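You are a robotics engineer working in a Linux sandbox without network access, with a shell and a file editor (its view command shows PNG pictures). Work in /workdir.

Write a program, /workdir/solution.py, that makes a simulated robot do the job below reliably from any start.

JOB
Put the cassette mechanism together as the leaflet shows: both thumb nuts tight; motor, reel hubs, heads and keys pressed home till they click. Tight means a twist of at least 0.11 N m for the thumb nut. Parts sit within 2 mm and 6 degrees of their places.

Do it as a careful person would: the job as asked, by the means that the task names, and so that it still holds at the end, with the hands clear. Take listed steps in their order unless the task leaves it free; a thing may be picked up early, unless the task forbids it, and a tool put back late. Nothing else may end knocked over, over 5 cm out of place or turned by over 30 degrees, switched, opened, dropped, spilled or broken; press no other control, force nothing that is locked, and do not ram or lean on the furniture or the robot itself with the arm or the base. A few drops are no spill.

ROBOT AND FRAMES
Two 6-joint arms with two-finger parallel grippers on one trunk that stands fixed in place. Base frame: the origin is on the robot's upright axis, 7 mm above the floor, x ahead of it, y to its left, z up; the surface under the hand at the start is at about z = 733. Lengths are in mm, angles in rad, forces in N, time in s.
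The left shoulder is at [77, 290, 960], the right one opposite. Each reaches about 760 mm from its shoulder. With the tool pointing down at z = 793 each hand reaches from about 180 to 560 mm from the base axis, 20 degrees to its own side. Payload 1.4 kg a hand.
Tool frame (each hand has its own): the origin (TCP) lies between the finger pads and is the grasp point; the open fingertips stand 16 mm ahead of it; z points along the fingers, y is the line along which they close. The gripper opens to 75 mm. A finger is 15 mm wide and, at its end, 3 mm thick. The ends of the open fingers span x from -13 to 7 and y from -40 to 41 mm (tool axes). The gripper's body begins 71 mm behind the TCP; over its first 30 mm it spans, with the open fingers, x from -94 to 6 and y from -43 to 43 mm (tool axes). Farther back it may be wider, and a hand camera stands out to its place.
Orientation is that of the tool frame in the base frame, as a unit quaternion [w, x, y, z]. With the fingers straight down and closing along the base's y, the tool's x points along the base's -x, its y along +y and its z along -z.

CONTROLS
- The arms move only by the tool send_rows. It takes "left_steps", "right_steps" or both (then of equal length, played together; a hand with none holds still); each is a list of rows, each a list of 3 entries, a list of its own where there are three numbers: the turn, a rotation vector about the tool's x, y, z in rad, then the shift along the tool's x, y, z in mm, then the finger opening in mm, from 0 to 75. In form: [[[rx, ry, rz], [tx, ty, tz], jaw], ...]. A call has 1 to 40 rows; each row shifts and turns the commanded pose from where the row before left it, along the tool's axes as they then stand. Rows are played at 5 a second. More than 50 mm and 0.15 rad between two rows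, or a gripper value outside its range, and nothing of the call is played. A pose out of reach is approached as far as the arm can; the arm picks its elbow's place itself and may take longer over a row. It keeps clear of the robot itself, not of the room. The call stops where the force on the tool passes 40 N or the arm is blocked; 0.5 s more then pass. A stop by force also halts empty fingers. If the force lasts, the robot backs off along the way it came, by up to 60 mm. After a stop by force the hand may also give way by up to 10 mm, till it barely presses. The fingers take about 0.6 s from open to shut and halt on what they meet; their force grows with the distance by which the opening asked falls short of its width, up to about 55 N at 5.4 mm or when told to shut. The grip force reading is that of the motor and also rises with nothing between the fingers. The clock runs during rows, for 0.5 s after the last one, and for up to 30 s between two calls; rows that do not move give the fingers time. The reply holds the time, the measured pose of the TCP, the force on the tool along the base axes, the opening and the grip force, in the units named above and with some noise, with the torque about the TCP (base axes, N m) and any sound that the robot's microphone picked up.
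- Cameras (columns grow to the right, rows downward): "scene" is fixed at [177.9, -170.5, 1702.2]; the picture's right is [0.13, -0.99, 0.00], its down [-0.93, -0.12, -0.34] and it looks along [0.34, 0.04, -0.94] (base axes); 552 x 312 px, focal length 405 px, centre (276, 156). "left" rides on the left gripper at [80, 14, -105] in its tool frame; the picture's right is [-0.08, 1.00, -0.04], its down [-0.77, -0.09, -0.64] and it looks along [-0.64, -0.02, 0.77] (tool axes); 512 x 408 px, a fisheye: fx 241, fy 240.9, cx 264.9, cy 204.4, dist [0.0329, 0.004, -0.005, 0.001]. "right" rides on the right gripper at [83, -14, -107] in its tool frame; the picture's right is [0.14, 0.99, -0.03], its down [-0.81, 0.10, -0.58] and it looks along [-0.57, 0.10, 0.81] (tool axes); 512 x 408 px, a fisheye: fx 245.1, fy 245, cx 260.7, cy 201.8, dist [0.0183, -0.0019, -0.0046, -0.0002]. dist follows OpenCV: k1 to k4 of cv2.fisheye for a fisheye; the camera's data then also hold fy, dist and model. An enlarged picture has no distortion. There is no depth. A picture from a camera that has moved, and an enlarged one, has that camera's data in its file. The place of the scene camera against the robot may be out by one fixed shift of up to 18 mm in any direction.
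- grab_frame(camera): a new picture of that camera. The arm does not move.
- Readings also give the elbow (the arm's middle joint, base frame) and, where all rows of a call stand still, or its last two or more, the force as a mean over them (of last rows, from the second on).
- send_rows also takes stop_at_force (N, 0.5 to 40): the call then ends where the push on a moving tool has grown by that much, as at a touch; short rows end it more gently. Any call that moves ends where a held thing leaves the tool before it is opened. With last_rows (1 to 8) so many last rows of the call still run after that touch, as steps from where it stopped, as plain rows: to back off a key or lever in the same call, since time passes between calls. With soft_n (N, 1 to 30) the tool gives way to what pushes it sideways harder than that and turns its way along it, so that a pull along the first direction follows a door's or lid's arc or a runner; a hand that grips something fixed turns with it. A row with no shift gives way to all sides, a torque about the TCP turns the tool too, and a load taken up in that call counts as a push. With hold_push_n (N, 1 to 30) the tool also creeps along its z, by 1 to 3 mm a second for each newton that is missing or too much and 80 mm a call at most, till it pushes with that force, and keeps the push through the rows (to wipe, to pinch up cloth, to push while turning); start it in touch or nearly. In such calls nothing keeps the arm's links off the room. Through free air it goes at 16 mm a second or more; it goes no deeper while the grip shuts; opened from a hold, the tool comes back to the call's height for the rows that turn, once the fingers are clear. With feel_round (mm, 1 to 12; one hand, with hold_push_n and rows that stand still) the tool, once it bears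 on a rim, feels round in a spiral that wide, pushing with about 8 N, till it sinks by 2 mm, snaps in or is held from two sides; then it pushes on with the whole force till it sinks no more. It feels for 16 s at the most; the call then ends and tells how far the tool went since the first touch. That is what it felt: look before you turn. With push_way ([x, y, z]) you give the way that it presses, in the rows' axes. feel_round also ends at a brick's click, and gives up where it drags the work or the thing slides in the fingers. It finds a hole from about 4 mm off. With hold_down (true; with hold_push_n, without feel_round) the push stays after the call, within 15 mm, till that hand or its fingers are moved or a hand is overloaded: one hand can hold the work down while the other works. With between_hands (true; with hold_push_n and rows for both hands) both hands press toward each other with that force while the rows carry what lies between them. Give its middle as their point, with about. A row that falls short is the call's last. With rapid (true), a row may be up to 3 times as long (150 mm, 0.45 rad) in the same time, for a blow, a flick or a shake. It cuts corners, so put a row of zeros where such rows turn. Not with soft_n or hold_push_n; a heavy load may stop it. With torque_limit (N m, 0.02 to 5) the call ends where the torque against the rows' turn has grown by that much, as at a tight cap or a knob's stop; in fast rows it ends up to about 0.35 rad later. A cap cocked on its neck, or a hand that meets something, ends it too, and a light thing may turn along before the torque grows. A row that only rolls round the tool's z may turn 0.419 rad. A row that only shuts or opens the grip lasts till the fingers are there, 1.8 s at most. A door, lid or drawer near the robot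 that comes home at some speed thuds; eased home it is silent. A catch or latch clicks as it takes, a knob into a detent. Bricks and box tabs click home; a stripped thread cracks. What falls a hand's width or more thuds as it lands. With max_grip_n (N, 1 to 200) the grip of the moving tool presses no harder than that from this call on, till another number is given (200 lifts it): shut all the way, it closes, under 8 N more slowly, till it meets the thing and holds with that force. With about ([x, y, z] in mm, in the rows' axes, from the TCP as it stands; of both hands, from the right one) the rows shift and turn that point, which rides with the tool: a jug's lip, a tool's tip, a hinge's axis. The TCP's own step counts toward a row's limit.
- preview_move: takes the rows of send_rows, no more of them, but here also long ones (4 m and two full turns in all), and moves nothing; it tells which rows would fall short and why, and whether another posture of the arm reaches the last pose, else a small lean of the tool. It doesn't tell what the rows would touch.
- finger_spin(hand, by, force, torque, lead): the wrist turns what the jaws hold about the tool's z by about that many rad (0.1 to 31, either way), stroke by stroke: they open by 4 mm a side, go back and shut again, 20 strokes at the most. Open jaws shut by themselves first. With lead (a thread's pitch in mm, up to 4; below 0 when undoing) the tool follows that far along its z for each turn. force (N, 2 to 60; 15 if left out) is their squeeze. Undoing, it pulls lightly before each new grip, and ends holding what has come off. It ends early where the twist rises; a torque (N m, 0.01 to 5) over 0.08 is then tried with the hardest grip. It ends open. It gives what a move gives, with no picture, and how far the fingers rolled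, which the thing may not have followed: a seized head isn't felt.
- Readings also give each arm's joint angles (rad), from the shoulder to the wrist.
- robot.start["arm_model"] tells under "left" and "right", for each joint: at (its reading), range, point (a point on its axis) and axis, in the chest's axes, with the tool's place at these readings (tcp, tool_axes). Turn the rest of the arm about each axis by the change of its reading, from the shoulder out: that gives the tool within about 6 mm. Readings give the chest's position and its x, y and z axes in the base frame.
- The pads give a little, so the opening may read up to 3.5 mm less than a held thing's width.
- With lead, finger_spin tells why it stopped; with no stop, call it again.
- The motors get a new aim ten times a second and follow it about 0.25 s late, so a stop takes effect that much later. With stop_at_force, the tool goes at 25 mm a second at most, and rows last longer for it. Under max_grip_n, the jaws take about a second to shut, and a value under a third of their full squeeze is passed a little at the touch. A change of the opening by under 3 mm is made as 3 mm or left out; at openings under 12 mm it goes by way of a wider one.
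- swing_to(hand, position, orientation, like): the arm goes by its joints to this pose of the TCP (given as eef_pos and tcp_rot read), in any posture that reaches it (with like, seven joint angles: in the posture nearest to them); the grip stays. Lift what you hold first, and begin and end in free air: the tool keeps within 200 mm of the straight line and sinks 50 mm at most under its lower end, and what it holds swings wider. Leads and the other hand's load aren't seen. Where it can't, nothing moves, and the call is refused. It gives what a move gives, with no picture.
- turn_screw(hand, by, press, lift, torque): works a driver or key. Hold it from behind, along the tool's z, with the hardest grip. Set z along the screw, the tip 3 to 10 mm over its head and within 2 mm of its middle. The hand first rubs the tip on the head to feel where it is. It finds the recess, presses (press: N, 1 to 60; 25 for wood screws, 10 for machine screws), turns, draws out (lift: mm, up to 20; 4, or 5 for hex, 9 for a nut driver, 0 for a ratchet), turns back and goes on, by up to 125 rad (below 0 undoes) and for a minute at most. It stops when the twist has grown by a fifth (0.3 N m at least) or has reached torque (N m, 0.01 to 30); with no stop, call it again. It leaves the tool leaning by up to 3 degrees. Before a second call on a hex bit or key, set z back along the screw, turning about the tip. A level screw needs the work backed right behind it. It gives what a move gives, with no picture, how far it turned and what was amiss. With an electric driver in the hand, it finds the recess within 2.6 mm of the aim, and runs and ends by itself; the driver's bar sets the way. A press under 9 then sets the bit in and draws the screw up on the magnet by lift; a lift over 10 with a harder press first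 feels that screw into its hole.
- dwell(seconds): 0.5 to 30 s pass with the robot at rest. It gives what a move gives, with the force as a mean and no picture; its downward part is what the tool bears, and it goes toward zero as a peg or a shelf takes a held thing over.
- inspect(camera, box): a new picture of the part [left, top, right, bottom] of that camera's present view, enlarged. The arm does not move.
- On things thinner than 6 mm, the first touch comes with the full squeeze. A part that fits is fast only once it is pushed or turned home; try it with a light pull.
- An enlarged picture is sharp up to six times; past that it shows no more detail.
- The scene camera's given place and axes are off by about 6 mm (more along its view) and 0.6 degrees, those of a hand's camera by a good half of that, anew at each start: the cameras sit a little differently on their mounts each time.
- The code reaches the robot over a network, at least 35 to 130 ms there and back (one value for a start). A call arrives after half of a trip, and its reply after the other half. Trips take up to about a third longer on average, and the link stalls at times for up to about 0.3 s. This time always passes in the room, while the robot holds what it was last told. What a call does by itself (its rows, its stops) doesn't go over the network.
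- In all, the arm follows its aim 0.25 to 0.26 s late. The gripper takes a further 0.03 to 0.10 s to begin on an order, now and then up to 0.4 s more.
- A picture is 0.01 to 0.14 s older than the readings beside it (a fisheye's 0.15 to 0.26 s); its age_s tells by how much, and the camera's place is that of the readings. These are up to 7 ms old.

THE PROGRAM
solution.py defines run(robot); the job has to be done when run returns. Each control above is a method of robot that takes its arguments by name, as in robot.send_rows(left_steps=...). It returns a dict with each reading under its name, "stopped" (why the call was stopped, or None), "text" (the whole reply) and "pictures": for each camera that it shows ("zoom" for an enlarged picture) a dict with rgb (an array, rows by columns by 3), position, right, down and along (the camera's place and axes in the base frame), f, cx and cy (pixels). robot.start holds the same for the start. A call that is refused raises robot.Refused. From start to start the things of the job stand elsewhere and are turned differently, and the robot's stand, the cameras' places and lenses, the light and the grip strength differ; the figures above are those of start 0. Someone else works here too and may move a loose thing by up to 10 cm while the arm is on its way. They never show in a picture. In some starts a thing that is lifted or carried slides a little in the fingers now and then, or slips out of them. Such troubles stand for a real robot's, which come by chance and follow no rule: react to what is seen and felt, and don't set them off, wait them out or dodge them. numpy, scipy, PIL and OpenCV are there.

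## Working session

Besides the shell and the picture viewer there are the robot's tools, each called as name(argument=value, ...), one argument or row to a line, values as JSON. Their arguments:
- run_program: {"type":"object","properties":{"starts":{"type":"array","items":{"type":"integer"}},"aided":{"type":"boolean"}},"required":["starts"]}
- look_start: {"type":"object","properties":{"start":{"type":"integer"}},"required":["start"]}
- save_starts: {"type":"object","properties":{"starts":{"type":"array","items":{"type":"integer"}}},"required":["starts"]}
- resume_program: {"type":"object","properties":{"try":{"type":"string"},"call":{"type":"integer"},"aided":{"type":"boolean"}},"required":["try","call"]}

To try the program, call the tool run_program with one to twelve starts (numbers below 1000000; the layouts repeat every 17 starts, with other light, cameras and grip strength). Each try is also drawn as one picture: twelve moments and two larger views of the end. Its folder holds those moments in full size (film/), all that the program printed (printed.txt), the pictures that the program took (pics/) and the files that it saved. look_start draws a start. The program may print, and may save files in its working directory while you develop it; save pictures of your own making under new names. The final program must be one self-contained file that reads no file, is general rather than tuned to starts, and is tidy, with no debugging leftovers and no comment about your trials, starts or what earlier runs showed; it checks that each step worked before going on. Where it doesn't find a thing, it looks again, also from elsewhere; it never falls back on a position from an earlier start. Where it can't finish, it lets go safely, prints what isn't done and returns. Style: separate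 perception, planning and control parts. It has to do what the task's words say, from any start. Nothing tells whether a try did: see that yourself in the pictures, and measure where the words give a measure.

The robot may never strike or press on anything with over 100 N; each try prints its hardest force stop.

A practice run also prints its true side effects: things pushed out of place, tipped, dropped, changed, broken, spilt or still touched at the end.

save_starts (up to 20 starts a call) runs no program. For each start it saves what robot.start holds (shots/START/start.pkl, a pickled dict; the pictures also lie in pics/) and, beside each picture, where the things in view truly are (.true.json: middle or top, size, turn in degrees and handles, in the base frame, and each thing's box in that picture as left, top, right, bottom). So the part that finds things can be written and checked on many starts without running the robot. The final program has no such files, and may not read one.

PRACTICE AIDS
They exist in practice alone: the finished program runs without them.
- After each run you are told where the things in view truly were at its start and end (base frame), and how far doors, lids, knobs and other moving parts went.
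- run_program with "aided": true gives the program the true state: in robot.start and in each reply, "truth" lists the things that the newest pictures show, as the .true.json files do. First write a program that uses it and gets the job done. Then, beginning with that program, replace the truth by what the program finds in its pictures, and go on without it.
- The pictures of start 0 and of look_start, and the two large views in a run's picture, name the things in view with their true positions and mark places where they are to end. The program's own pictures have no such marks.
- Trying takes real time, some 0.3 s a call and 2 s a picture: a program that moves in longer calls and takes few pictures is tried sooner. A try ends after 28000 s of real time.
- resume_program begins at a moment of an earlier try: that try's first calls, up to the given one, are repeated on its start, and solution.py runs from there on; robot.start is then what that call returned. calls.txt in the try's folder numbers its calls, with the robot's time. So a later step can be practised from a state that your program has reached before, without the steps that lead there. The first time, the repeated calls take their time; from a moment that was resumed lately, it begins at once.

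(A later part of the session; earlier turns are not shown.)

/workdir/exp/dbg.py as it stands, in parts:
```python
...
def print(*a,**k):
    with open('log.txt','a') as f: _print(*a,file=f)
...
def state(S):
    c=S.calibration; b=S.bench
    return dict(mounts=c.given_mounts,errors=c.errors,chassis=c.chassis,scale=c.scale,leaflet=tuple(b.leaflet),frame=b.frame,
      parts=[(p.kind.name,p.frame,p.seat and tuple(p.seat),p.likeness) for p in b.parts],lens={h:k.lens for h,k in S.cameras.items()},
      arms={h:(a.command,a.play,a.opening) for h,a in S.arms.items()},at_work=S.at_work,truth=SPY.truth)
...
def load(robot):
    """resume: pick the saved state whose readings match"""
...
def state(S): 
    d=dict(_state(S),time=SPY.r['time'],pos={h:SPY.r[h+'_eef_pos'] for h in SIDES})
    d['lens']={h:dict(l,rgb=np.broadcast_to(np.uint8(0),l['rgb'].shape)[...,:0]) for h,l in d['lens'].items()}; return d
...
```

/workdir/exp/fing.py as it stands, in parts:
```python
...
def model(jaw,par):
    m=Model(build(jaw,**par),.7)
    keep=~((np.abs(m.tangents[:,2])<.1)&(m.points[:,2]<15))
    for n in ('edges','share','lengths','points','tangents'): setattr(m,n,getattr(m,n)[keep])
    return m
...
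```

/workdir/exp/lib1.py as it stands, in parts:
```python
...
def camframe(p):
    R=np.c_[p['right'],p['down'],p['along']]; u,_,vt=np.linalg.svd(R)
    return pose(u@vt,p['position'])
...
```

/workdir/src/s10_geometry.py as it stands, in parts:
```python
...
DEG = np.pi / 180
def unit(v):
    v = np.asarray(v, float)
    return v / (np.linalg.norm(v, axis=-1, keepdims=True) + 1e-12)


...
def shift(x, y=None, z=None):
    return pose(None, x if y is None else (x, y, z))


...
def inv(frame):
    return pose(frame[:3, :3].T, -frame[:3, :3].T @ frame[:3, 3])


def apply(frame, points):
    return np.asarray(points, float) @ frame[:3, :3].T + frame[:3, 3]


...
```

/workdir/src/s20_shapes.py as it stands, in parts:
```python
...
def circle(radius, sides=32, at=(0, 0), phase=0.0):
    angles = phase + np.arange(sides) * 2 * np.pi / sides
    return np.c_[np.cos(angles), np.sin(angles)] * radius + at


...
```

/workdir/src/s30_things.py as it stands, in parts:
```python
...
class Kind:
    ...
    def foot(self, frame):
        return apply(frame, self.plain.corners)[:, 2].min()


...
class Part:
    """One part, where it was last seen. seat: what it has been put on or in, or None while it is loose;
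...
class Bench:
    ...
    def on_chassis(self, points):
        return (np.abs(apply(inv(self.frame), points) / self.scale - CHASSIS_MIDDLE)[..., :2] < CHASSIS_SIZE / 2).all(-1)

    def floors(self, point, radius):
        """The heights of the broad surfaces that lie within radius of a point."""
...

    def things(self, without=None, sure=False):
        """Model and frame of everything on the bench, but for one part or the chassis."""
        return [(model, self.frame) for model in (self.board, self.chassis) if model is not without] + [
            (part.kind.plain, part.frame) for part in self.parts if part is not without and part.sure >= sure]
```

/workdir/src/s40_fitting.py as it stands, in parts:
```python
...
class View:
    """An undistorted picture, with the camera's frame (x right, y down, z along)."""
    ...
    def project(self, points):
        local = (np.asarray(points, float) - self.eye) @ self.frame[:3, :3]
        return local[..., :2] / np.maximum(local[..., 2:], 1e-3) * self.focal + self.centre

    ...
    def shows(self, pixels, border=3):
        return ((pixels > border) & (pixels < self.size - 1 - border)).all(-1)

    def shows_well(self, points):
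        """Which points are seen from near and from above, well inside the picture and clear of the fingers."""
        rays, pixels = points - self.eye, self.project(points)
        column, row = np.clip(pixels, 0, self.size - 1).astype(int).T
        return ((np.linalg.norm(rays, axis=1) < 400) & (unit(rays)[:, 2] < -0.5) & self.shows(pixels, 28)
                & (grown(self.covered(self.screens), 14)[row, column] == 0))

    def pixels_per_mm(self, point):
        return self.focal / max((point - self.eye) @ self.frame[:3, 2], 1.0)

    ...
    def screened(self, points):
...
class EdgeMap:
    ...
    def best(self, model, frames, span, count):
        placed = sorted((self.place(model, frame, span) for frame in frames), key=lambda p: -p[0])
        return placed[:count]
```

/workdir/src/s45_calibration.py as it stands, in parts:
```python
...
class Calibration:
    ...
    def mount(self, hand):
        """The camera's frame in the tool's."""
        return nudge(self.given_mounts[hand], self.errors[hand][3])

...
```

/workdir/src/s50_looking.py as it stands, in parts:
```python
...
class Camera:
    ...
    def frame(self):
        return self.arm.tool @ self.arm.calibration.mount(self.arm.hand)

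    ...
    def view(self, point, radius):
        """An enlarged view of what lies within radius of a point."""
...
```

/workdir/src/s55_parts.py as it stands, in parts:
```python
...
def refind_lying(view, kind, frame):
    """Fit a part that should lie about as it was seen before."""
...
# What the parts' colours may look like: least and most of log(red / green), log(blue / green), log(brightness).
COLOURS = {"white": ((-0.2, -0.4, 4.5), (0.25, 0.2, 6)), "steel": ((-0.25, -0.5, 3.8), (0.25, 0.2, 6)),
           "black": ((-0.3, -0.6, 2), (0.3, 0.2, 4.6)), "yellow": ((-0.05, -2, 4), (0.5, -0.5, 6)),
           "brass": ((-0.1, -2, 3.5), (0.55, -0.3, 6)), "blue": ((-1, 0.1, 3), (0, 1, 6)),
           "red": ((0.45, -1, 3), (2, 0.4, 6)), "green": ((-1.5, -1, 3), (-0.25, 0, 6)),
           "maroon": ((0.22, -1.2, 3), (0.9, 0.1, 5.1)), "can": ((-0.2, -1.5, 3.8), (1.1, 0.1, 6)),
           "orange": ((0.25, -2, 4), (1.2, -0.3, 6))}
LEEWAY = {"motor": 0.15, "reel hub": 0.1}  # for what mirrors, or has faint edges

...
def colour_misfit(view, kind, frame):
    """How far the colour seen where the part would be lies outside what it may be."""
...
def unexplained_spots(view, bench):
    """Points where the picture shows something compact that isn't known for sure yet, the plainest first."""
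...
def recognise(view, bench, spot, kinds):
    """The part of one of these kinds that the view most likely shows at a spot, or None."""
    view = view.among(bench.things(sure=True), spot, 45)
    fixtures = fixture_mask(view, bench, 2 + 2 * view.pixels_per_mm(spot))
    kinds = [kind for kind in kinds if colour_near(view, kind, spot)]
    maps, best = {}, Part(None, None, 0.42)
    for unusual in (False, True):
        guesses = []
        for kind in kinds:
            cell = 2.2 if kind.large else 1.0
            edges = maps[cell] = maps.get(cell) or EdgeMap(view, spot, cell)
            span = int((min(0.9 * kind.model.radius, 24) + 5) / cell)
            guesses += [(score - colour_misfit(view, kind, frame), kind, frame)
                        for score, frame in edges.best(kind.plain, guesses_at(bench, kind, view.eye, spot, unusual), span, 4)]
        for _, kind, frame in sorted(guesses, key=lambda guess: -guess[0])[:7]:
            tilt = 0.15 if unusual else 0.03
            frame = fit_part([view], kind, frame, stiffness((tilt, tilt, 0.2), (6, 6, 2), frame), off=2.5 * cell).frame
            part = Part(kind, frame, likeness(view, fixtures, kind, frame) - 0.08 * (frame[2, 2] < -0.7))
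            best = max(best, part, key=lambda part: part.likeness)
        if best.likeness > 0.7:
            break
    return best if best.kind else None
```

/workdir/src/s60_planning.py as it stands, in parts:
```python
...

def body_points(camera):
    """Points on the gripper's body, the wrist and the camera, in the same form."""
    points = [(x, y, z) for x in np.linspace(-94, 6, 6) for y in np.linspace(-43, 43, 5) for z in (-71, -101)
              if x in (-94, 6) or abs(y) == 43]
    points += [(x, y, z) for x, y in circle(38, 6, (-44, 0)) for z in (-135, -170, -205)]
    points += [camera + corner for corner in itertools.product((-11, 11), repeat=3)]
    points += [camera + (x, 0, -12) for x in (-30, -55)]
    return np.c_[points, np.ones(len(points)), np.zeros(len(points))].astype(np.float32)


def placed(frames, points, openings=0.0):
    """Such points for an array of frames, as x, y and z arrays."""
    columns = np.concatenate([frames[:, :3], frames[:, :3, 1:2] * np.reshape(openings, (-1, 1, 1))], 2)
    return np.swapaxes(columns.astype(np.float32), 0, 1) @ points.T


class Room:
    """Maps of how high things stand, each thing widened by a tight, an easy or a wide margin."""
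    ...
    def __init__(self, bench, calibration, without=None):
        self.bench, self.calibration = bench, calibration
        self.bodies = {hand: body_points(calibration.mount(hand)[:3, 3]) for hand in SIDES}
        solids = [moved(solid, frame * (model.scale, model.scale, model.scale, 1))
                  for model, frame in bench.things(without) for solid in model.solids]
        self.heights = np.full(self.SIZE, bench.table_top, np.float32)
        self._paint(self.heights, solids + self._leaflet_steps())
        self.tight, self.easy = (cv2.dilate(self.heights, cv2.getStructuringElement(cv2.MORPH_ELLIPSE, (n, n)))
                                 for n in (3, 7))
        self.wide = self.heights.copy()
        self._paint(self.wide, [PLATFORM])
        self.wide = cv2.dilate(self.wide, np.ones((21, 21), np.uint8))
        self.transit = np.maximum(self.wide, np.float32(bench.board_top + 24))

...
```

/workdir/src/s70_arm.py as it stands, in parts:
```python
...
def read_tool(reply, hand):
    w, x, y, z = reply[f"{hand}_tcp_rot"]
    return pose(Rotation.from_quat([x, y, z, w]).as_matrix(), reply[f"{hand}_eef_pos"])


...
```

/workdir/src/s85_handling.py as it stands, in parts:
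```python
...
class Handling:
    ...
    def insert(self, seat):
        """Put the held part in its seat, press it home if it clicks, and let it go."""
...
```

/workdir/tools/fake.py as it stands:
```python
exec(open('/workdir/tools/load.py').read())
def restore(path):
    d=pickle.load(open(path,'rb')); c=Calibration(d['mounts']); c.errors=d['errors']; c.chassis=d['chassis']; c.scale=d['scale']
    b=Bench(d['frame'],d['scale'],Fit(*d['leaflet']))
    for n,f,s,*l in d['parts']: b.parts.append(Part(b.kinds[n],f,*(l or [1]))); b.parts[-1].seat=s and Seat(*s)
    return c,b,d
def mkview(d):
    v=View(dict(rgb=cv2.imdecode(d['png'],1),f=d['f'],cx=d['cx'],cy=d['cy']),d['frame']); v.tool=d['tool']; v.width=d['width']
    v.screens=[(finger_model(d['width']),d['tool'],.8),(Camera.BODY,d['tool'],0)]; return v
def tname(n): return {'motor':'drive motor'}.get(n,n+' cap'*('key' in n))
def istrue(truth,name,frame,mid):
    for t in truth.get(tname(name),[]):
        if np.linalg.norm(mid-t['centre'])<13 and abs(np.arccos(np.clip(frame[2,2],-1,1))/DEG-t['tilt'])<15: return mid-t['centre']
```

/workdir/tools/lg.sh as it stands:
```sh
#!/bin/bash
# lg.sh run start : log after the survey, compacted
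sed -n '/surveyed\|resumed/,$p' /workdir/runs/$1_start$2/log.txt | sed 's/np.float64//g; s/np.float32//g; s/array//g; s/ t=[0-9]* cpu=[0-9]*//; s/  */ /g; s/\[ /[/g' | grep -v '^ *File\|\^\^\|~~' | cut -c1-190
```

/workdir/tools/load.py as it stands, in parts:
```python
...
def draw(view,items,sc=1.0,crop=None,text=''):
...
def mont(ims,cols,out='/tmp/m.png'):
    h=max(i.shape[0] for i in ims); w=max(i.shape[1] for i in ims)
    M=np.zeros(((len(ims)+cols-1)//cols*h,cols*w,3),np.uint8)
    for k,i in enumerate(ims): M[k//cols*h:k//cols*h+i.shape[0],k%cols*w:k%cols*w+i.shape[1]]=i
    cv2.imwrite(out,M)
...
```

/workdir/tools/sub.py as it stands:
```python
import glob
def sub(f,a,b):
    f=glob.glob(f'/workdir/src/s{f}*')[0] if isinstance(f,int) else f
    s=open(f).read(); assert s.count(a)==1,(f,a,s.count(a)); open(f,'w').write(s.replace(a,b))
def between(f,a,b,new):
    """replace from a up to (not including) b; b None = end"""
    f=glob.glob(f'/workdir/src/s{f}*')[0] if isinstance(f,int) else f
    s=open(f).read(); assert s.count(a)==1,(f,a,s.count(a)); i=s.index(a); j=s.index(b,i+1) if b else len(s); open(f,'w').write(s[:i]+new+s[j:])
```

View /tmp/m.png

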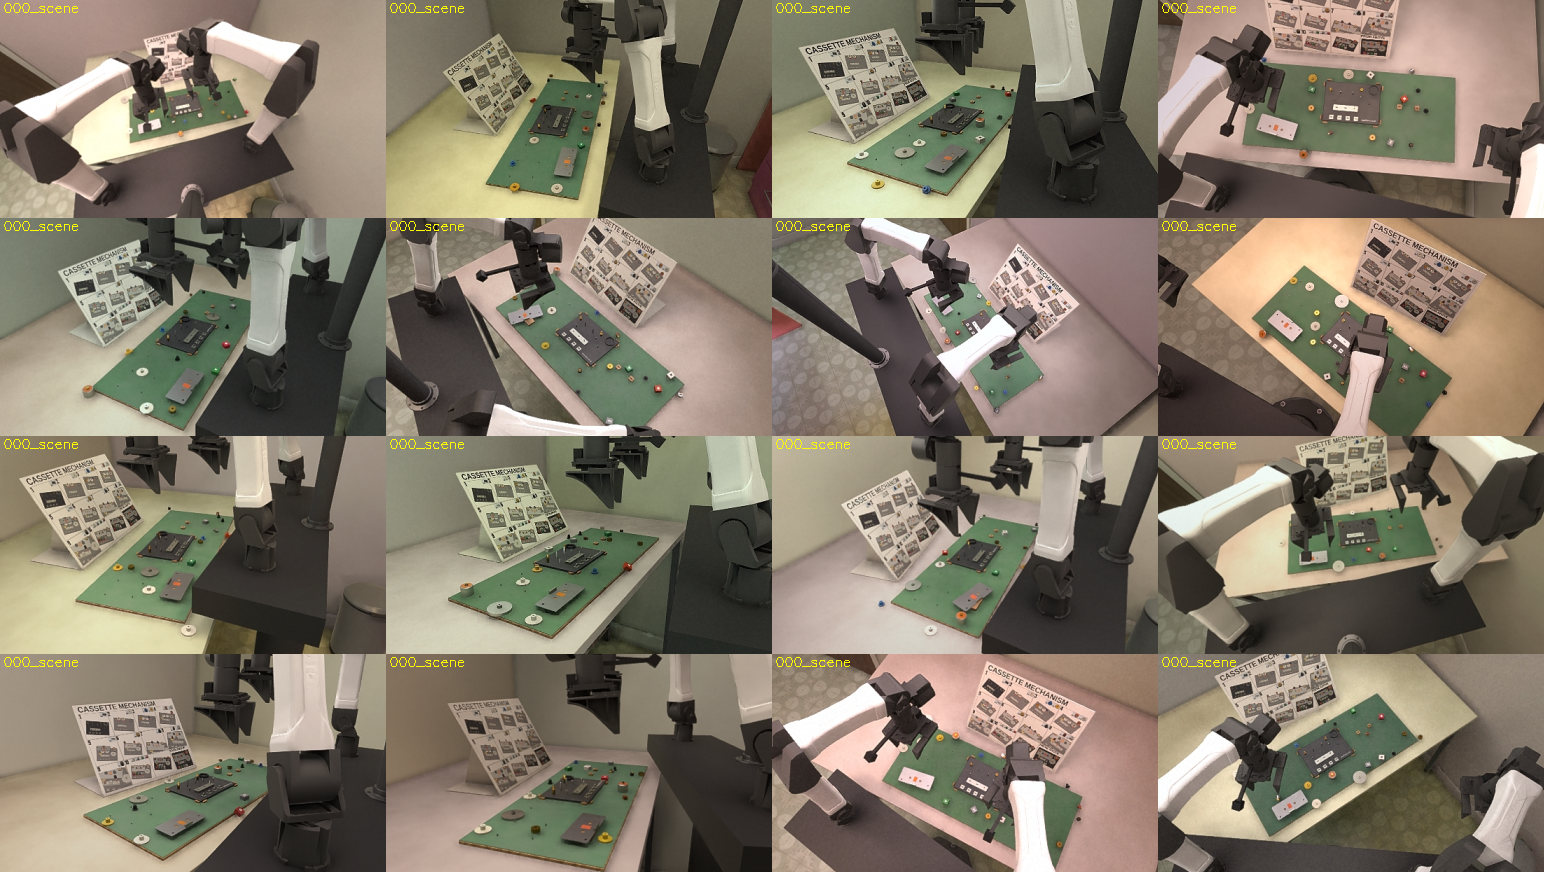

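```bash
cd /workdir && cat > /tmp/t1.py <<'E'
exec(open('/workdir/tools/fake.py').read())
ims=[]
for k,h in ((14,'left'),(31,'left'),(6,'left'),(23,'left')):
    s=pickle.load(open(f'shots/{k}/start.pkl','rb')); p=s['pictures']['scene']; v=View(p,camframe(p)); T=read_tool(s,h); C=camframe(s['pictures'][h]); m=inv(T)@C
    sc=5; im=cv2.resize((255*(v.rgb[...,::-1]/255)**.6).astype(np.uint8),None,fx=sc,fy=sc,interpolation=cv2.INTER_CUBIC)
    def dots(P,col):
        for q in (v.project(P)+.5)*sc: cv2.circle(im,(int(q[0]),int(q[1])),2,col,-1)
    dots(placed(T[None],body_points(m[:3,3]))[:,0].T,(0,255,255)); dots(placed(T[None],Room.FINGERS,75)[:,0].T,(0,255,0)); dots(C[None,:3,3],(0,0,255))
    dots(apply(C,[(x,y,z) for x in(-10,10) for y in (-10,10) for z in (0,-20)]),(255,0,255))
    c=(v.project(apply(T,(0,0,-70))))*sc; ims.append(cv2.getRectSubPix(im,(760,560),tuple(map(float,c)))); print(m[:3,3],v.pixels_per_mm(T[:3,3])*sc)
mont(ims,2)
E
python3 /tmp/t1.py
```

```text
[  82.98   12.24 -107.78] 3.3429109278941285
[  88.78    3.11 -110.11] 3.4750857964015864
[  90.32    1.44 -110.32] 2.3290096161420717
[  81.68    9.13 -105.96] 2.595572063637582
```

View /tmp/m.png

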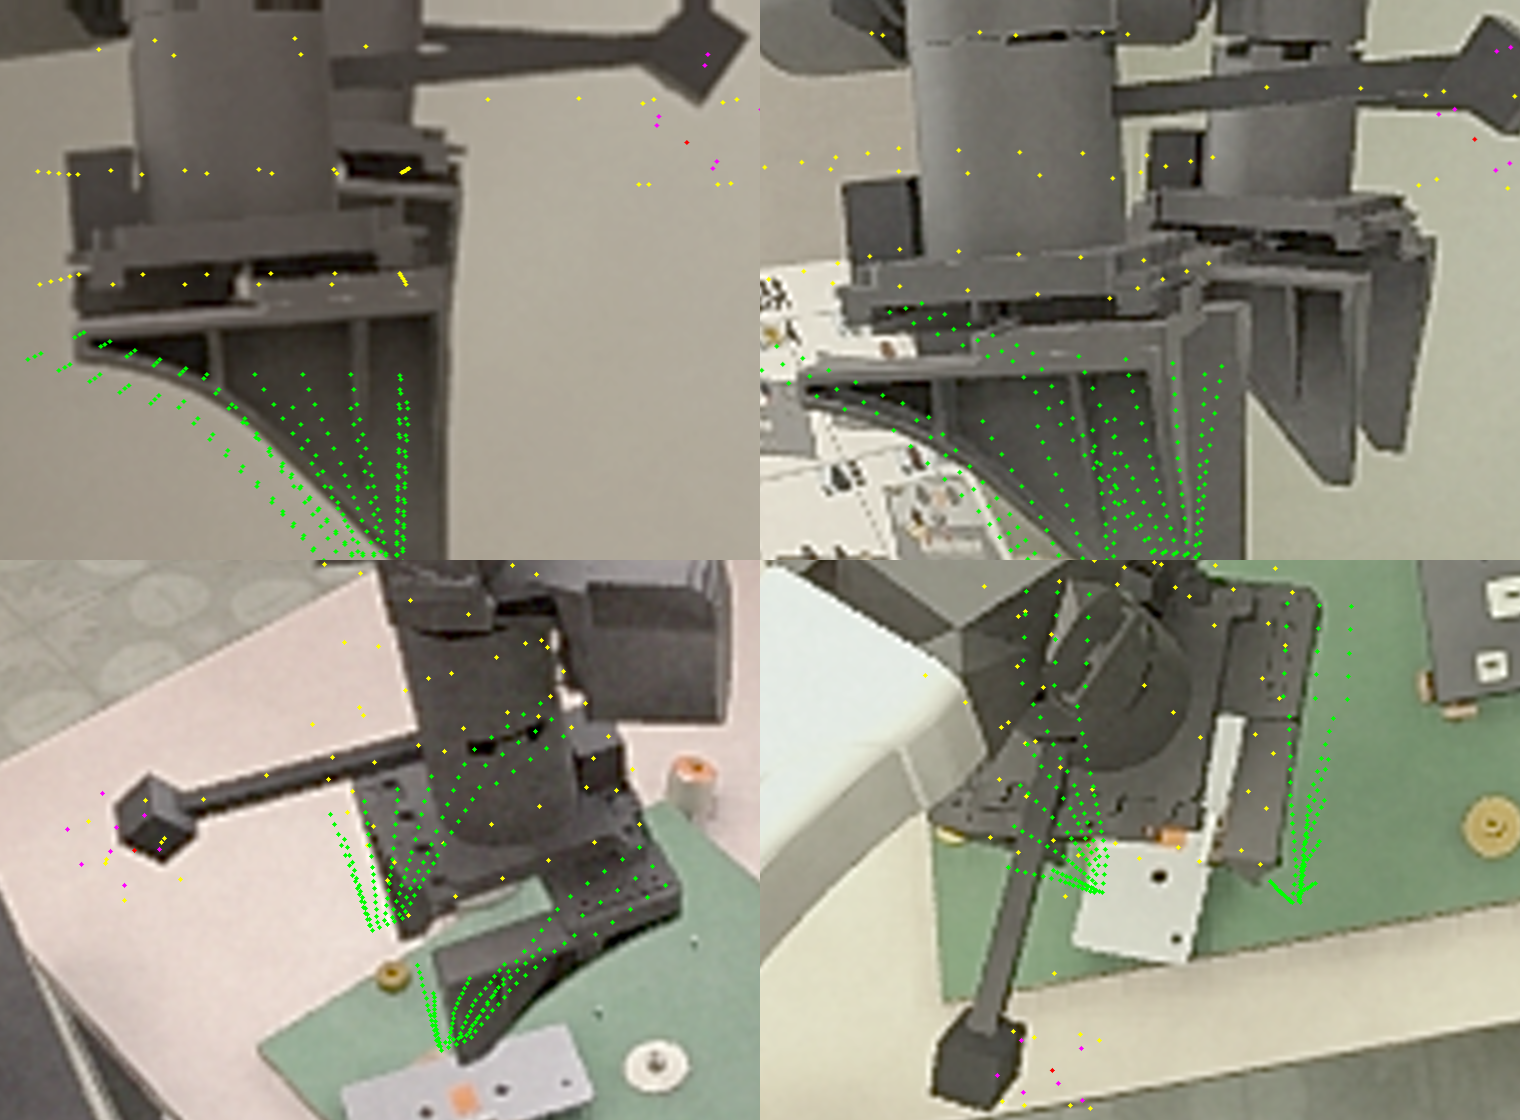

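```bash
cd /workdir && cat > /tmp/t1.py <<'E'
exec(open('/workdir/tools/fake.py').read())
from collections import defaultdict
D=defaultdict(list)
for f in sorted(glob.glob('runs/028*/state.pkl')):
    c,b,d=restore(f)
    for p in b.parts:
        if p.sure:
            ft=p.kind.foot(p.frame); fl=b.floors(p.middle,p.kind.model.radius); D[p.kind.name].append(round(float(min(ft-fl,key=abs)),1))
for k,v in D.items(): print(k,v)
# close views
D=defaultdict(list)
for r in sorted(glob.glob('runs/022*')):
    if not os.path.exists(r+'/state.pkl'): continue
    c,b,d=restore(r+'/state.pkl')
    for f in sorted(glob.glob(r+'/dump/*refind_lying.pkl')):
        e=pickle.load(open(f,'rb')); k=b.kinds[e['kind']]
        if b.on_chassis(e['got'][:3,3]): continue
        ft=k.foot(e['got']); fl=b.floors(e['got'][:3,3],k.model.radius); D[k.name].append(round(float(min(ft-fl,key=abs)),1))
for k,v in D.items(): print(k,v)
E
python3 /tmp/t1.py
```

```text
wind key [3.6, 2.7, 1.7, 0.9, 3.3, 1.0, 3.0, -1.1, 2.2, 0.3, 0.5]
thumb nut [1.1, -1.9, 2.8, -0.8, 0.3, -3.2, -0.8, -1.3, -0.6, -1.7, -1.2, -0.8, -0.7, 0.6, -1.3, -2.1, -0.0, -0.5, -0.5, -0.3, -1.6, 0.3]
idler gear [3.2, 0.7, -0.7, 1.8, 1.4, 2.4, 1.9, -1.0, 0.3, 2.5, 1.6, 0.3]
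reel hub [0.1, -1.3, 1.0, -1.4, -2.2, -2.1, 0.0, -0.0, 1.6, 1.9, 0.8, 0.4, -0.8, 1.9, 0.6, -1.0, 2.9, -0.0, 0.8, -0.4, -0.2, 1.7]
pinch roller [2.4, -1.5, -1.5, -0.0, 2.5, -0.6, -1.3, -1.1, 1.7, -1.2, -1.4]
motor [-1.7, 0.8, -0.5, -1.2, 3.6, 0.4, -0.4, 0.1, 2.1, -0.7, -0.7]
play key [-0.4, 0.7, 0.4, 0.3, 0.8, 0.1, 1.4, 1.2, 1.3, 1.0, 0.2]
reel gear [0.2, 1.4, 0.8, 0.7, 3.4, 3.9, 0.5, 1.2, 3.4, 5.8, 0.8, 1.8, 0.1, 0.1, 0.5, -1.1, 2.1, 2.1, 2.3, 1.5, -0.2, 0.5]
cam gear [0.0, -1.3, 2.0, 1.6, 2.7, 1.9, 3.0, -1.3, 2.6, 2.0, -0.1]
flywheel [-0.4, 2.0, 3.0, -2.2, 2.5, 0.8, -0.2, -1.2, 0.9, 2.0, -0.4]
deck plate [0.2, 0.1, 2.1, -1.0, 1.3, 1.0, -0.1, -1.0, 1.6, 1.2, -1.2]
stop key [2.0, 3.0, 3.4, 0.7, 6.2, 0.5, 2.6, 1.0, 1.9, 1.6, 0.4]
record key [2.6, 0.9, 1.9, 0.7, 1.8, -0.6, -1.1, 1.9, -0.5, 1.7]
erase head [2.6, 2.0, -1.6, 0.8, 1.3, 2.1, 2.1, 0.2, 1.3, -0.5, 2.3]
play head [-0.5, 1.9, -0.1, 3.0, 1.9, -4.0, 1.2, 2.8, 1.8, 0.0]
deck plate [0.0, -0.4, -0.3, 0.6, 0.8, 0.5, 0.4]
thumb nut [-0.6, -0.4, 0.3, 0.6]
erase head [0.5, 0.4, 0.8, 0.9, 1.1, 2.4, 3.0, 3.1, 3.0, 3.0, 2.5, 2.7, 2.9, 3.1, 2.6, 2.8, 2.3, 2.6, 3.0, 2.8, 2.7, 3.2]
play head [0.6, 0.6, -0.2, 0.3, 3.3, 2.3, 0.0, 1.2, 1.1, 1.2, 3.2, 2.4, 2.2, 1.5, 1.4, 1.1, 1.4, 1.2, 1.2, 1.3, 1.0, 3.5, 3.0, 1.9, 2.0, 3.1, 2.7]
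stop key [0.4, 0.8, 1.0, 1.1, 0.8]
wind key [0.5, 1.3, 1.3, 1.2, 1.1, 0.7, 2.0, 1.5, 0.9, 0.8, 1.3]
play key [0.1, 0.4, -0.9, -0.4, -0.2, -0.1]
record key [2.0, 2.4, 2.5, 1.2, 0.9, 0.9, 0.9, 0.7, 0.5, 0.9]
pinch roller [1.5, 1.8, 1.9, 2.1, 0.6, 0.7, 0.8, 1.1, 0.8]
reel gear [-0.2, -0.5, 0.7, 0.7, 1.1, 0.7]
reel hub [2.5, 2.2, 2.0, 0.1, 0.6, 0.5]
```

```bash
cd /workdir && cat > /tmp/t1.py <<'E'
exec(open('/workdir/tools/fake.py').read())
for r in sorted(glob.glob('runs/022*')+glob.glob('runs/019*')):
    if not os.path.exists(r+'/state.pkl'): continue
    c,b,d=restore(r+'/state.pkl'); last=None; 
    for f in sorted(glob.glob(r+'/dump/*refind_lying.pkl')):
        e=pickle.load(open(f,'rb')); k=b.kinds[e['kind']]; P=e['got'][:3,3]
        if b.on_chassis(P): continue
        ft=k.foot(e['got']); fl=b.floors(P,k.model.radius); s=P-e['view']['frame'][:3,3]
        if last is None or np.linalg.norm(P-last)>8: print(f"\n{r[5:]} {k.name[:6]} {P[:2].round()} slope {np.arcsin(-unit(s)[2])/DEG:.0f}:",end=' ')
        last=P; print(round(float(min(ft-fl,key=abs)),1),end=' ')
E
python3 /tmp/t1.py
```

```text
019_start12 reel g [520. 102.] slope 43: 2.2 2.2 
019_start12 reel g [437. 228.] slope 36: 2.0 1.8 1.8 2.0 
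019_start12 idler  [280. -86.] slope 58: 4.1 2.8 
019_start12 cam ge [520. 176.] slope 65: 1.2 
019_start4 reel g [536.  29.] slope 45: 2.7 1.9 2.2 
019_start4 reel g [343. 333.] slope 61: 4.2 3.4 3.4 
019_start4 idler  [529. 339.] slope 62: 5.4 -4.2 4.2 
019_start8 reel g [606. 140.] slope 35: 2.4 2.1 
019_start8 reel g [478.  38.] slope 61: 1.3 1.2 
019_start8 idler  [ 417. -449.] slope 59: 6.7 6.2 5.9 
019_start8 cam ge [599. 210.] slope 35: 2.9 2.3 1.8 2.3 2.5 
019_start8 motor [362. 189.] slope 52: -2.4 -2.3 
019_start8 flywhe [612.  -2.] slope 26: -1.1 -0.7 
019_start8 deck p [427. 132.] slope 34: -2.0 -3.2 -2.3 -3.8 -2.3 -3.4 -2.2 -3.4 -2.1 
022_start1 deck p [329. 141.] slope 49: 0.0 -0.4 -0.3 
022_start1 deck p [ 333. -349.] slope 57: 0.6 0.8 
022_start1 thumb  [ 294. -289.] slope 60: -0.6 -0.4 
022_start10 erase  [ 500. -211.] slope 61: 0.5 0.4 0.8 
022_start10 erase  [ 495. -310.] slope 82: 0.9 1.1 
022_start10 play h [ 502. -397.] slope 23: 0.6 0.6 -0.2 0.3 
022_start10 play h [355. -47.] slope 84: 3.3 2.3 0.0 1.2 1.1 1.2 3.2 2.4 2.2 1.5 1.4 1.1 1.4 1.2 1.2 
022_start10 play h [339. -37.] slope 7: 1.3 1.0 3.5 3.0 
022_start11 erase  [ 235. -103.] slope 78: 2.4 3.0 3.1 
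022_start11 erase  [ 317. -239.] slope 83: 3.0 3.0 2.5 2.7 2.9 3.1 2.6 2.8 2.3 2.6 3.0 2.8 2.7 3.2 
022_start11 play h [ 515. -264.] slope 81: 1.9 2.0 
022_start11 play h [ 446. -228.] slope 83: 3.1 2.7 
022_start13 stop k [ 403. -417.] slope 62: 0.4 0.8 
022_start13 wind k [285. -85.] slope 61: 0.5 1.3 
022_start13 play k [ 448. -462.] slope 62: 0.1 0.4 
022_start13 play k [ 342. -352.] slope 61: -0.9 -0.4 
022_start13 record [267.   2.] slope 53: 2.0 2.4 2.5 
022_start13 pinch  [ 198. -356.] slope 78: 1.5 1.8 1.9 2.1 
022_start2 reel g [466. 176.] slope 60: -0.2 -0.5 
022_start2 reel g [307. 343.] slope 62: 0.7 0.7 1.1 0.7 
022_start2 reel h [ 351. -276.] slope 37: 2.5 2.2 2.0 
022_start2 reel h [ 602. -248.] slope 37: 0.1 0.6 0.5 
022_start2 pinch  [273.   6.] slope 51: 0.6 0.7 0.8 
022_start5 deck p [280. 267.] slope 58: 0.5 0.4 
022_start5 thumb  [271. 354.] slope 62: 0.3 0.6 
022_start7 stop k [511. 134.] slope 52: 1.0 1.1 0.8 
022_start7 play k [ 323. -326.] slope 61: -0.2 -0.1 
022_start7 wind k [ 302. -398.] slope 61: 1.3 1.2 1.1 0.7 
022_start7 wind k [ 299. -400.] slope 87: 2.0 1.5 0.9 
022_start7 wind k [ 367. -235.] slope 87: 0.8 1.3 
022_start7 record [313.  -3.] slope 52: 1.2 0.9 0.9 0.9 0.7 0.5 0.9 
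022_start7 pinch  [ 259. -123.] slope 68: 1.1 0.8 
```

```bash
cd /workdir && for s in 1 2 5 7 13; do echo "== $s"; tools/lg.sh 022 $s | grep -E "=====|OFF|CHECK" | awk '/=====/{print; n=0} /OFF/{p2=p1; p1=$0} /CHECK/{if(n++==0){print p2; print p1}}' | sed 's/.*OFF//' | paste -s | sed 's/#[0-9]* =====/\n/g'; done
```

```text
== 1

 6 deck plate	 [0.56 -0.27 3.77] [-0. -0.3 -0.2]	 [0.18 0.46 0.71] [1.4 -0.2 -0.3]	
 7 thumb nut	 [-0.23 0.31 4.05] [0.4 0.7 -0. ]	 [-0.84 0.48 2.93] [0.4 0.3 -0. ]
== 2

 0 reel gear	 [0.11 0.31 19.73] [0.2 -0. -0. ]	 [0.28 -0.08 0.76] [0. 0.1 -0.1]	
 1 reel gear	 [0.47 -0.07 20.85] [-0.1 0. -0.2]	 [0.59 0.15 1.41] [0.3 0.6 -0.3]	
 9 reel hub	 [0.46 -0.12 2.4 ] [-0.1 0.1 0.1]	 [0.46 -0.01 -0.21] [-0.2 -0. 0.1]	
 10 reel hub	 [0.29 0.27 5.57] [0. -0.2 -0.1]	 [0.63 0.05 -0.15] [-0.2 -0.1 -0.3]	
 13 pinch roller	 [0.01 -0.21 5.57] [-0.1 -0.2 0. ]	 [0.01 -0.15 -0.05] [-0.1 0.7 0. ]
== 5

 6 deck plate	 [0.44 0.35 4.68] [0.1 -0.2 -0.1]	 [0.24 -0.58 0.21] [1.4 0.1 -0.2]	
 7 thumb nut	 [0.15 0.15 3.96] [-0.4 0.1 0.1]	 [-0.37 -0. 3.3 ] [-0.3 -0.2 0.1]
== 7

 14 stop key	 [0.29 0.24 2.5 ] [0.4 -0.3 0.2]	 [0.03 0.02 0.64] [0.2 0.1 -0. ]	
 15 play key	 [0.38 0.3 2.46] [-0.2 0.3 -0.1]	 [-0.22 0.07 1.1 ] [0.3 1.9 -0.5]	
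 16 wind key	 [0.21 -0. 6.32] [0.5 0.4 0.2]	 [-0.11 0.05 0.62] [0.2 0.9 0.4]	
 17 record key	 [0.89 -0.35 2.05] [-0.4 -0.3 -0.2]	 [0.52 -0.05 1.11] [-0.1 -0.1 -0.3]	
 13 pinch roller	 [-0.17 -0.52 5.53] [-0.3 -0.2 0.1]	 [-0.52 -0.83 0.07] [0.1 -0.9 0.1]
== 13

 14 stop key	 [0.83 -0.22 2.61] [-0.3 0.2 0.1]	 [0.91 -0.13 1.93] [0.3 0.4 0.2]	
 15 wind key	 [1.25 0.61 13.44] [0.4 0.2 -0.2]	 [0.15 0.08 1.87] [0.1 0.1 -0.3]	
 16 play key	 [-0.16 -0.11 1.41] [-1. 0.7 0.1]	 [0.07 -0.04 0.82] [-0.2 0.1 0.1]	
 17 record key	 [1.69 -0.3 3.23] [-0.2 0.2 -0.7]	 [0.6 -0.18 0.51] [0.1 0.3 -0.6]	
 13 pinch roller
```

```bash
cd /workdir && cat > /tmp/t1.py <<'E'
exec(open('/workdir/tools/fake.py').read())
ims=[]
for r,p in [(17,(624,-77,747)),(26,(235,-67,745))]:
    c,b,d=restore(f'runs/028_start{r}/state.pkl')
    for f in sorted(glob.glob(f'runs/028_start{r}/dump/*.pkl')):
        e=pickle.load(open(f,'rb'))
        if 'spot' in e and np.linalg.norm(e['spot']-p)<20:
            print(f,e['spot'],e['got'] and e['got'][0]); ims.append(cv2.imread(f.replace('dump','ov').replace('.pkl','.jpg')))
        if 'tile' in f:
            v=mkview(e['view']); P=np.array([p],float)
            if v.shows(v.project(P))[0]:
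                sp=unexplained_spots(v,b); dd=np.linalg.norm(sp-p,axis=1); print('  tile',f[-13:],v.shows_well(P),dd.min().round() if len(sp) else None)
mont(ims,3)
E
python3 /tmp/t1.py
```

```text
  tile 0067_tile.pkl [ True] 9.0
runs/028_start17/dump/0072_spot.pkl [627.75 -84.42 742.64] None
runs/028_start17/dump/0073_spot.pkl [618.82 -69.55 742.64] None
  tile 0082_tile.pkl [ True] 5.0
runs/028_start17/dump/0085_spot.pkl [625.89 -79.55 742.64] None
  tile 0101_tile.pkl [ True] 6.0
  tile 0105_tile.pkl [False] 11.0
runs/028_start17/dump/0107_spot.pkl [617.16 -69.96 742.64] None
  tile 0144_tile.pkl [False] 5.0
  tile 0157_tile.pkl [ True] 8.0
  tile 0163_tile.pkl [False] 6.0
  tile 0055_tile.pkl [ True] 7.0
runs/028_start26/dump/0056_spot.pkl [230.56 -71.47 743.22] None
runs/028_start26/dump/0128_spot.pkl [242.8  -51.39 743.22] None
  tile 0134_tile.pkl [ True] 8.0
runs/028_start26/dump/0135_spot.pkl [229.23 -71.62 743.22] None
  tile 0143_tile.pkl [ True] 11.0
```

View /tmp/m.png

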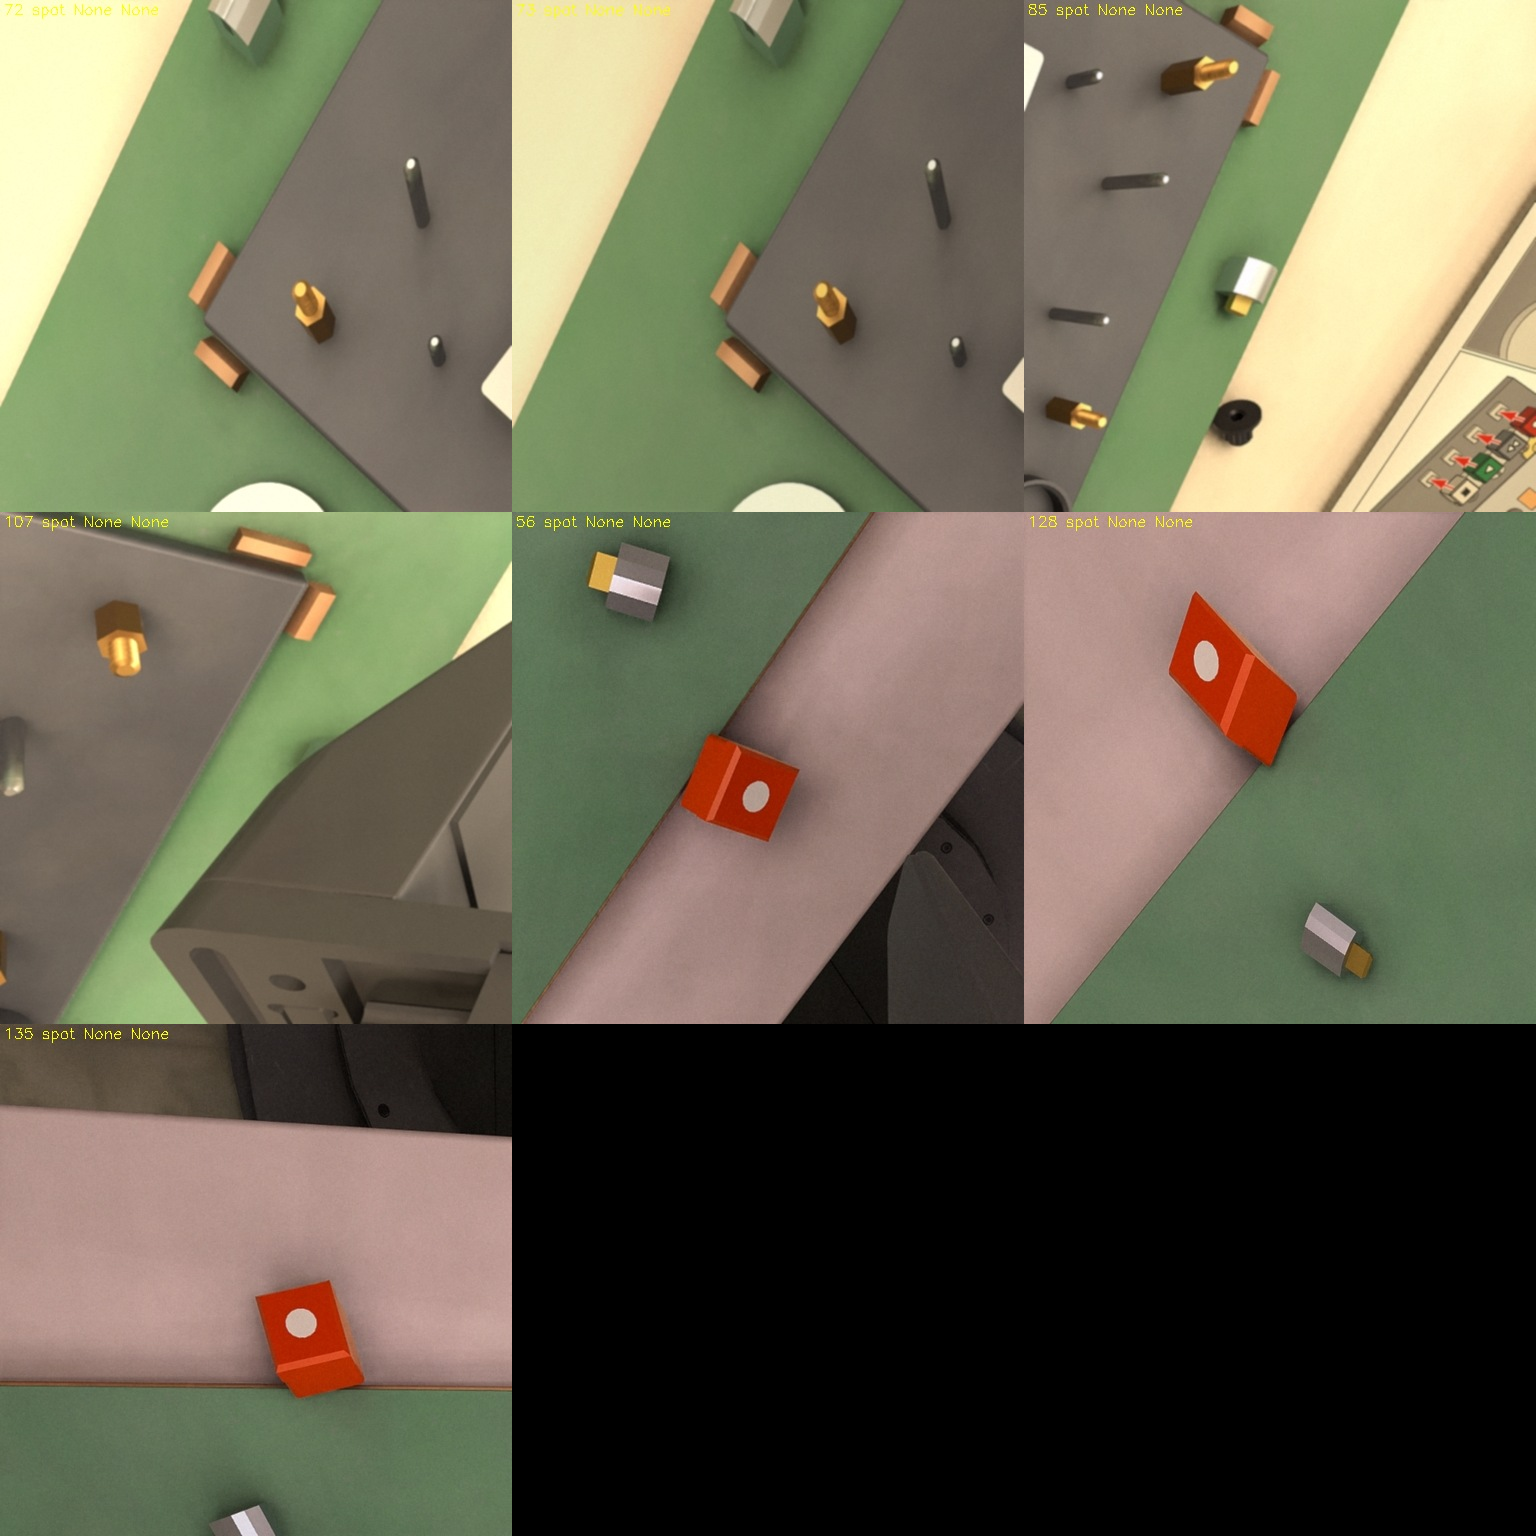

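```bash
cd /workdir && cat > /tmp/ed.py <<'E'
import sys; sys.path.insert(0,'/workdir/tools')
from sub import *
between(55,'COLOURS = {','LEEWAY =','''COLOURS = {"white": ((-0.2, -0.4, 4.5), (0.25, 0.2, 6)), "steel": ((-0.25, -0.5, 3.8), (0.25, 0.2, 6)),
           "black": ((-0.3, -0.6, 2), (0.3, 0.2, 4.6)), "yellow": ((-0.05, -4, 3.8), (0.5, -0.5, 6)),
           "brass": ((-0.1, -4, 3.3), (0.55, -0.3, 6)), "blue": ((-3, 0.1, 3), (0, 1.5, 6)),
           "red": ((0.45, -2, 3), (4, 0.4, 6)), "green": ((-3, -1.5, 3), (-0.25, 0, 6)),
           "maroon": ((0.22, -1.5, 3), (1.3, 0.1, 5.1)), "can": ((-0.2, -3, 3.8), (1.3, 0.1, 6)),
           "orange": ((0.25, -4, 3.8), (1.4, -0.3, 6))}
''')
between(60,'def body_points','def placed','''def body_points(camera):
    """Points on the gripper's body, the wrist, and the camera with its rod, in the same form."""
    points = [(x, y, z) for x in np.linspace(-94, 6, 6) for y in np.linspace(-43, 43, 5) for z in (-71, -101)
              if x in (-94, 6) or abs(y) == 43]
    points += [(x, y, z) for x, y in circle(38, 6, (-44, 0)) for z in (-135, -170, -205)]
    points += list(apply(camera, list(itertools.product((-12, 12), (-12, 12), (-27, -2)))))
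    points += [apply(camera, (0, 0, -15)) + (x, 0, 5) for x in (-25, -45, -65)]
    return np.c_[points, np.ones(len(points)), np.zeros(len(points))].astype(np.float32)


''')
sub(60,'body_points(calibration.mount(hand)[:3, 3])','body_points(calibration.mount(hand))')
sub(30,'''    def things(self, without''','''    def floating(self, kind, frame, eye, doubt):
        """How much nearer than it is a resting part seems to an eye, going by the floor (known to doubt mm) under it."""
        middle = apply(frame, kind.model.middle)
        height = min(kind.foot(frame) - self.floors(middle, kind.model.radius), key=abs)
        slope, spread = unit(eye - middle)[2], 0.01 * np.linalg.norm(eye - middle)
        return height * slope / (slope ** 2 + (doubt / spread) ** 2) if abs(height) < 2 + 1.5 * spread else 0.0

    def things(self, without''')
sub(55,'''    return best if best.kind else None''','''    if best.kind:
        best.frame = shift(unit(best.middle - view.eye) * bench.floating(best.kind, best.frame, view.eye, 0.5)) @ best.frame
    return best if best.kind else None''')
E
python3 /tmp/ed.py; cat > tools/rec_test.py <<'E'
exec(open('/workdir/tools/fake.py').read())
# recognition over saved close-ups; prints misses and false finds
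ims=[]; n=Counter(); L=[]
for r in sys.argv[2:]:
    c,b,d=restore(r+'/state.pkl'); final=[p for p in b.parts if p.sure]
    off=np.median([o for p in final for o in [istrue(d['truth'],p.kind.name,p.frame,p.middle)] if o is not None],0)
    TR=[(k,np.array(t['centre'])+off,t) for k in b.kinds for t in d['truth'].get(tname(k),[])]
    for f in sorted(glob.glob(r+'/dump/*spot.pkl')):
        e=pickle.load(open(f,'rb'))
        if int(f[-13:-9])>d['calls'] or e['kinds']==['deck plate']: continue
        v=mkview(e['view']); b.parts=[Part(b.kinds[k],T,1) for k,T in e['parts'] if any(np.linalg.norm(T[:3,3]-p.frame[:3,3])<1 for p in final)]
        p=recognise(v,b,e['spot'],[b.kinds[k] for k in e['kinds']])
        k,P,t=min(TR,key=lambda a:np.linalg.norm(v.project(a[1])-v.project(e['spot'])))
        near=np.linalg.norm(v.project(P)-v.project(e['spot']))/v.pixels_per_mm(P)<b.kinds[k].model.radius and k!='deck plate' and v.shows(v.project(P),30) and not v.screened(P[None])[0] and not any(np.linalg.norm(q.middle-P)<8 for q in b.parts)
        ok=p and istrue(d['truth'],p.kind.name,p.frame,p.middle) is not None
        tag='ok' if ok and p.sure else 'weak' if ok else 'FALSE' if p and p.sure else 'miss' if near else 'weakfalse' if p else 'none'
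        n[tag]+=1; L.append((f,tag,k,P,p and (p.kind.name,p.frame,p.likeness)))
        if tag in('FALSE','miss','weak'): print(f[5:],tag,k,t['tilt'],p and (p.kind.name,round(p.likeness,2),round(colour_misfit(v,p.kind,p.frame),2)),flush=True)
print(n); pickle.dump(L,open(sys.argv[1],'wb'))
E
time (python3 tools/rec_test.py /tmp/r1.pkl runs/028_start{17,19,20,23,27} > /tmp/a.txt & python3 tools/rec_test.py /tmp/r2.pkl runs/028_start{26,28,30,31,32,33} runs/022_start{2,10} > /tmp/b.txt; wait); cat /tmp/a.txt /tmp/b.txt | sed 's/np.float64//g'
```

```text
028_start17/dump/0059_spot.pkl weak erase head 90 ('erase head', (0.53), (0.0))
028_start17/dump/0070_spot.pkl FALSE thumb nut 0 ('play key', (0.79), (0.0))
028_start17/dump/0083_spot.pkl FALSE thumb nut 0 ('stop key', (0.8), (0.0))
028_start17/dump/0085_spot.pkl miss play head 90 None
028_start17/dump/0107_spot.pkl miss play head 90 None
028_start17/dump/0117_spot.pkl FALSE reel gear 0 ('reel gear', (0.63), (0.0))
028_start17/dump/0167_spot.pkl weak motor 21 ('motor', (0.46), (0.0))
028_start17/dump/0171_spot.pkl FALSE thumb nut 0 ('play key', (0.72), (0.0))
028_start19/dump/0066_spot.pkl FALSE erase head 90 ('stop key', (0.8), (0.0))
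028_start19/dump/0071_spot.pkl weak thumb nut 0 ('thumb nut', (0.54), (0.0))
028_start19/dump/0073_spot.pkl miss flywheel 0 None
028_start20/dump/0064_spot.pkl weak thumb nut 0 ('thumb nut', (0.54), (0.0))
028_start20/dump/0070_spot.pkl FALSE thumb nut 0 ('stop key', (0.7), (0.0))
028_start20/dump/0078_spot.pkl weak pinch roller 90 ('pinch roller', (0.48), (0.0))
028_start23/dump/0065_spot.pkl weak erase head 90 ('erase head', (0.45), (0.19))
028_start23/dump/0066_spot.pkl FALSE record key 0 ('stop key', (0.77), (0.0))
028_start23/dump/0089_spot.pkl FALSE play head 180 ('stop key', (0.79), (0.0))
028_start23/dump/0090_spot.pkl FALSE record key 0 ('stop key', (0.79), (0.0))
028_start27/dump/0060_spot.pkl FALSE wind key 0 ('stop key', (0.81), (0.0))
028_start27/dump/0068_spot.pkl FALSE thumb nut 0 ('play key', (0.86), (0.0))
Counter({'none': 109, 'ok': 100, 'FALSE': 11, 'weak': 6, 'weakfalse': 6, 'miss': 3})
028_start26/dump/0061_spot.pkl FALSE reel hub 0 ('wind key', (0.75), (0.0))
028_start26/dump/0062_spot.pkl FALSE reel hub 0 ('stop key', (0.78), (0.0))
028_start26/dump/0069_spot.pkl miss erase head 90 None
028_start26/dump/0125_spot.pkl weak erase head 90 ('erase head', (0.43), (0.0))
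028_start26/dump/0130_spot.pkl weak play head 90 ('play head', (0.45), (0.0))
028_start26/dump/0145_spot.pkl FALSE erase head 90 ('stop key', (0.66), (0.0))
028_start30/dump/0069_spot.pkl FALSE reel hub 0 ('stop key', (0.87), (0.0))
028_start30/dump/0074_spot.pkl FALSE record key 28 ('wind key', (0.91), (0.0))
028_start31/dump/0062_spot.pkl FALSE idler gear 0 ('stop key', (0.85), (0.0))
028_start31/dump/0065_spot.pkl FALSE idler gear 0 ('play key', (0.82), (0.0))
028_start33/dump/0071_spot.pkl weak reel hub 0 ('reel hub', (0.51), (0.0))
022_start2/dump/0070_spot.pkl FALSE erase head 90 ('stop key', (0.9), (0.0))
022_start2/dump/0073_spot.pkl miss play head 90 None
022_start2/dump/0075_spot.pkl weak record key 30 ('record key', (0.53), (0.0))
022_start2/dump/0077_spot.pkl weak record key 30 ('record key', (0.54), (0.0))
022_start10/dump/0062_spot.pkl FALSE thumb nut 0 ('play key', (0.74), (0.0))
Counter({'ok': 135, 'none': 106, 'FALSE': 9, 'weak': 5, 'miss': 2, 'weakfalse': 1})
real	4m55.588s
user	9m21.129s
sys	0m0.266s
```

```bash
cd /workdir && cat > /tmp/t1.py <<'E'
exec(open('/workdir/tools/fake.py').read())
ims=[]
for f,tag,k,P,p in pickle.load(open('/tmp/r1.pkl','rb'))+pickle.load(open('/tmp/r2.pkl','rb')):
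    if tag in('miss','weak','weakfalse') or (tag=='FALSE' and 'key' not in p[0]):
        c,b,d=restore(f.split('/dump')[0]+'/state.pkl'); e=pickle.load(open(f,'rb')); v=mkview(e['view'])
        Q=p[1][:3,3] if p else P; kk=b.kinds[p[0] if p else k]
        ims.append(draw(v,[(kk.plain,p[1])] if p else [],110/(kk.model.radius+5)/v.pixels_per_mm(Q),(v.project(Q),240),f'{f[14:16]} {f[-12:-9]} {tag} {p and p[0][:6]} {p and round(p[2],2)}'))
mont(ims,6)
E
python3 /tmp/t1.py
```

```text
(no output)
```

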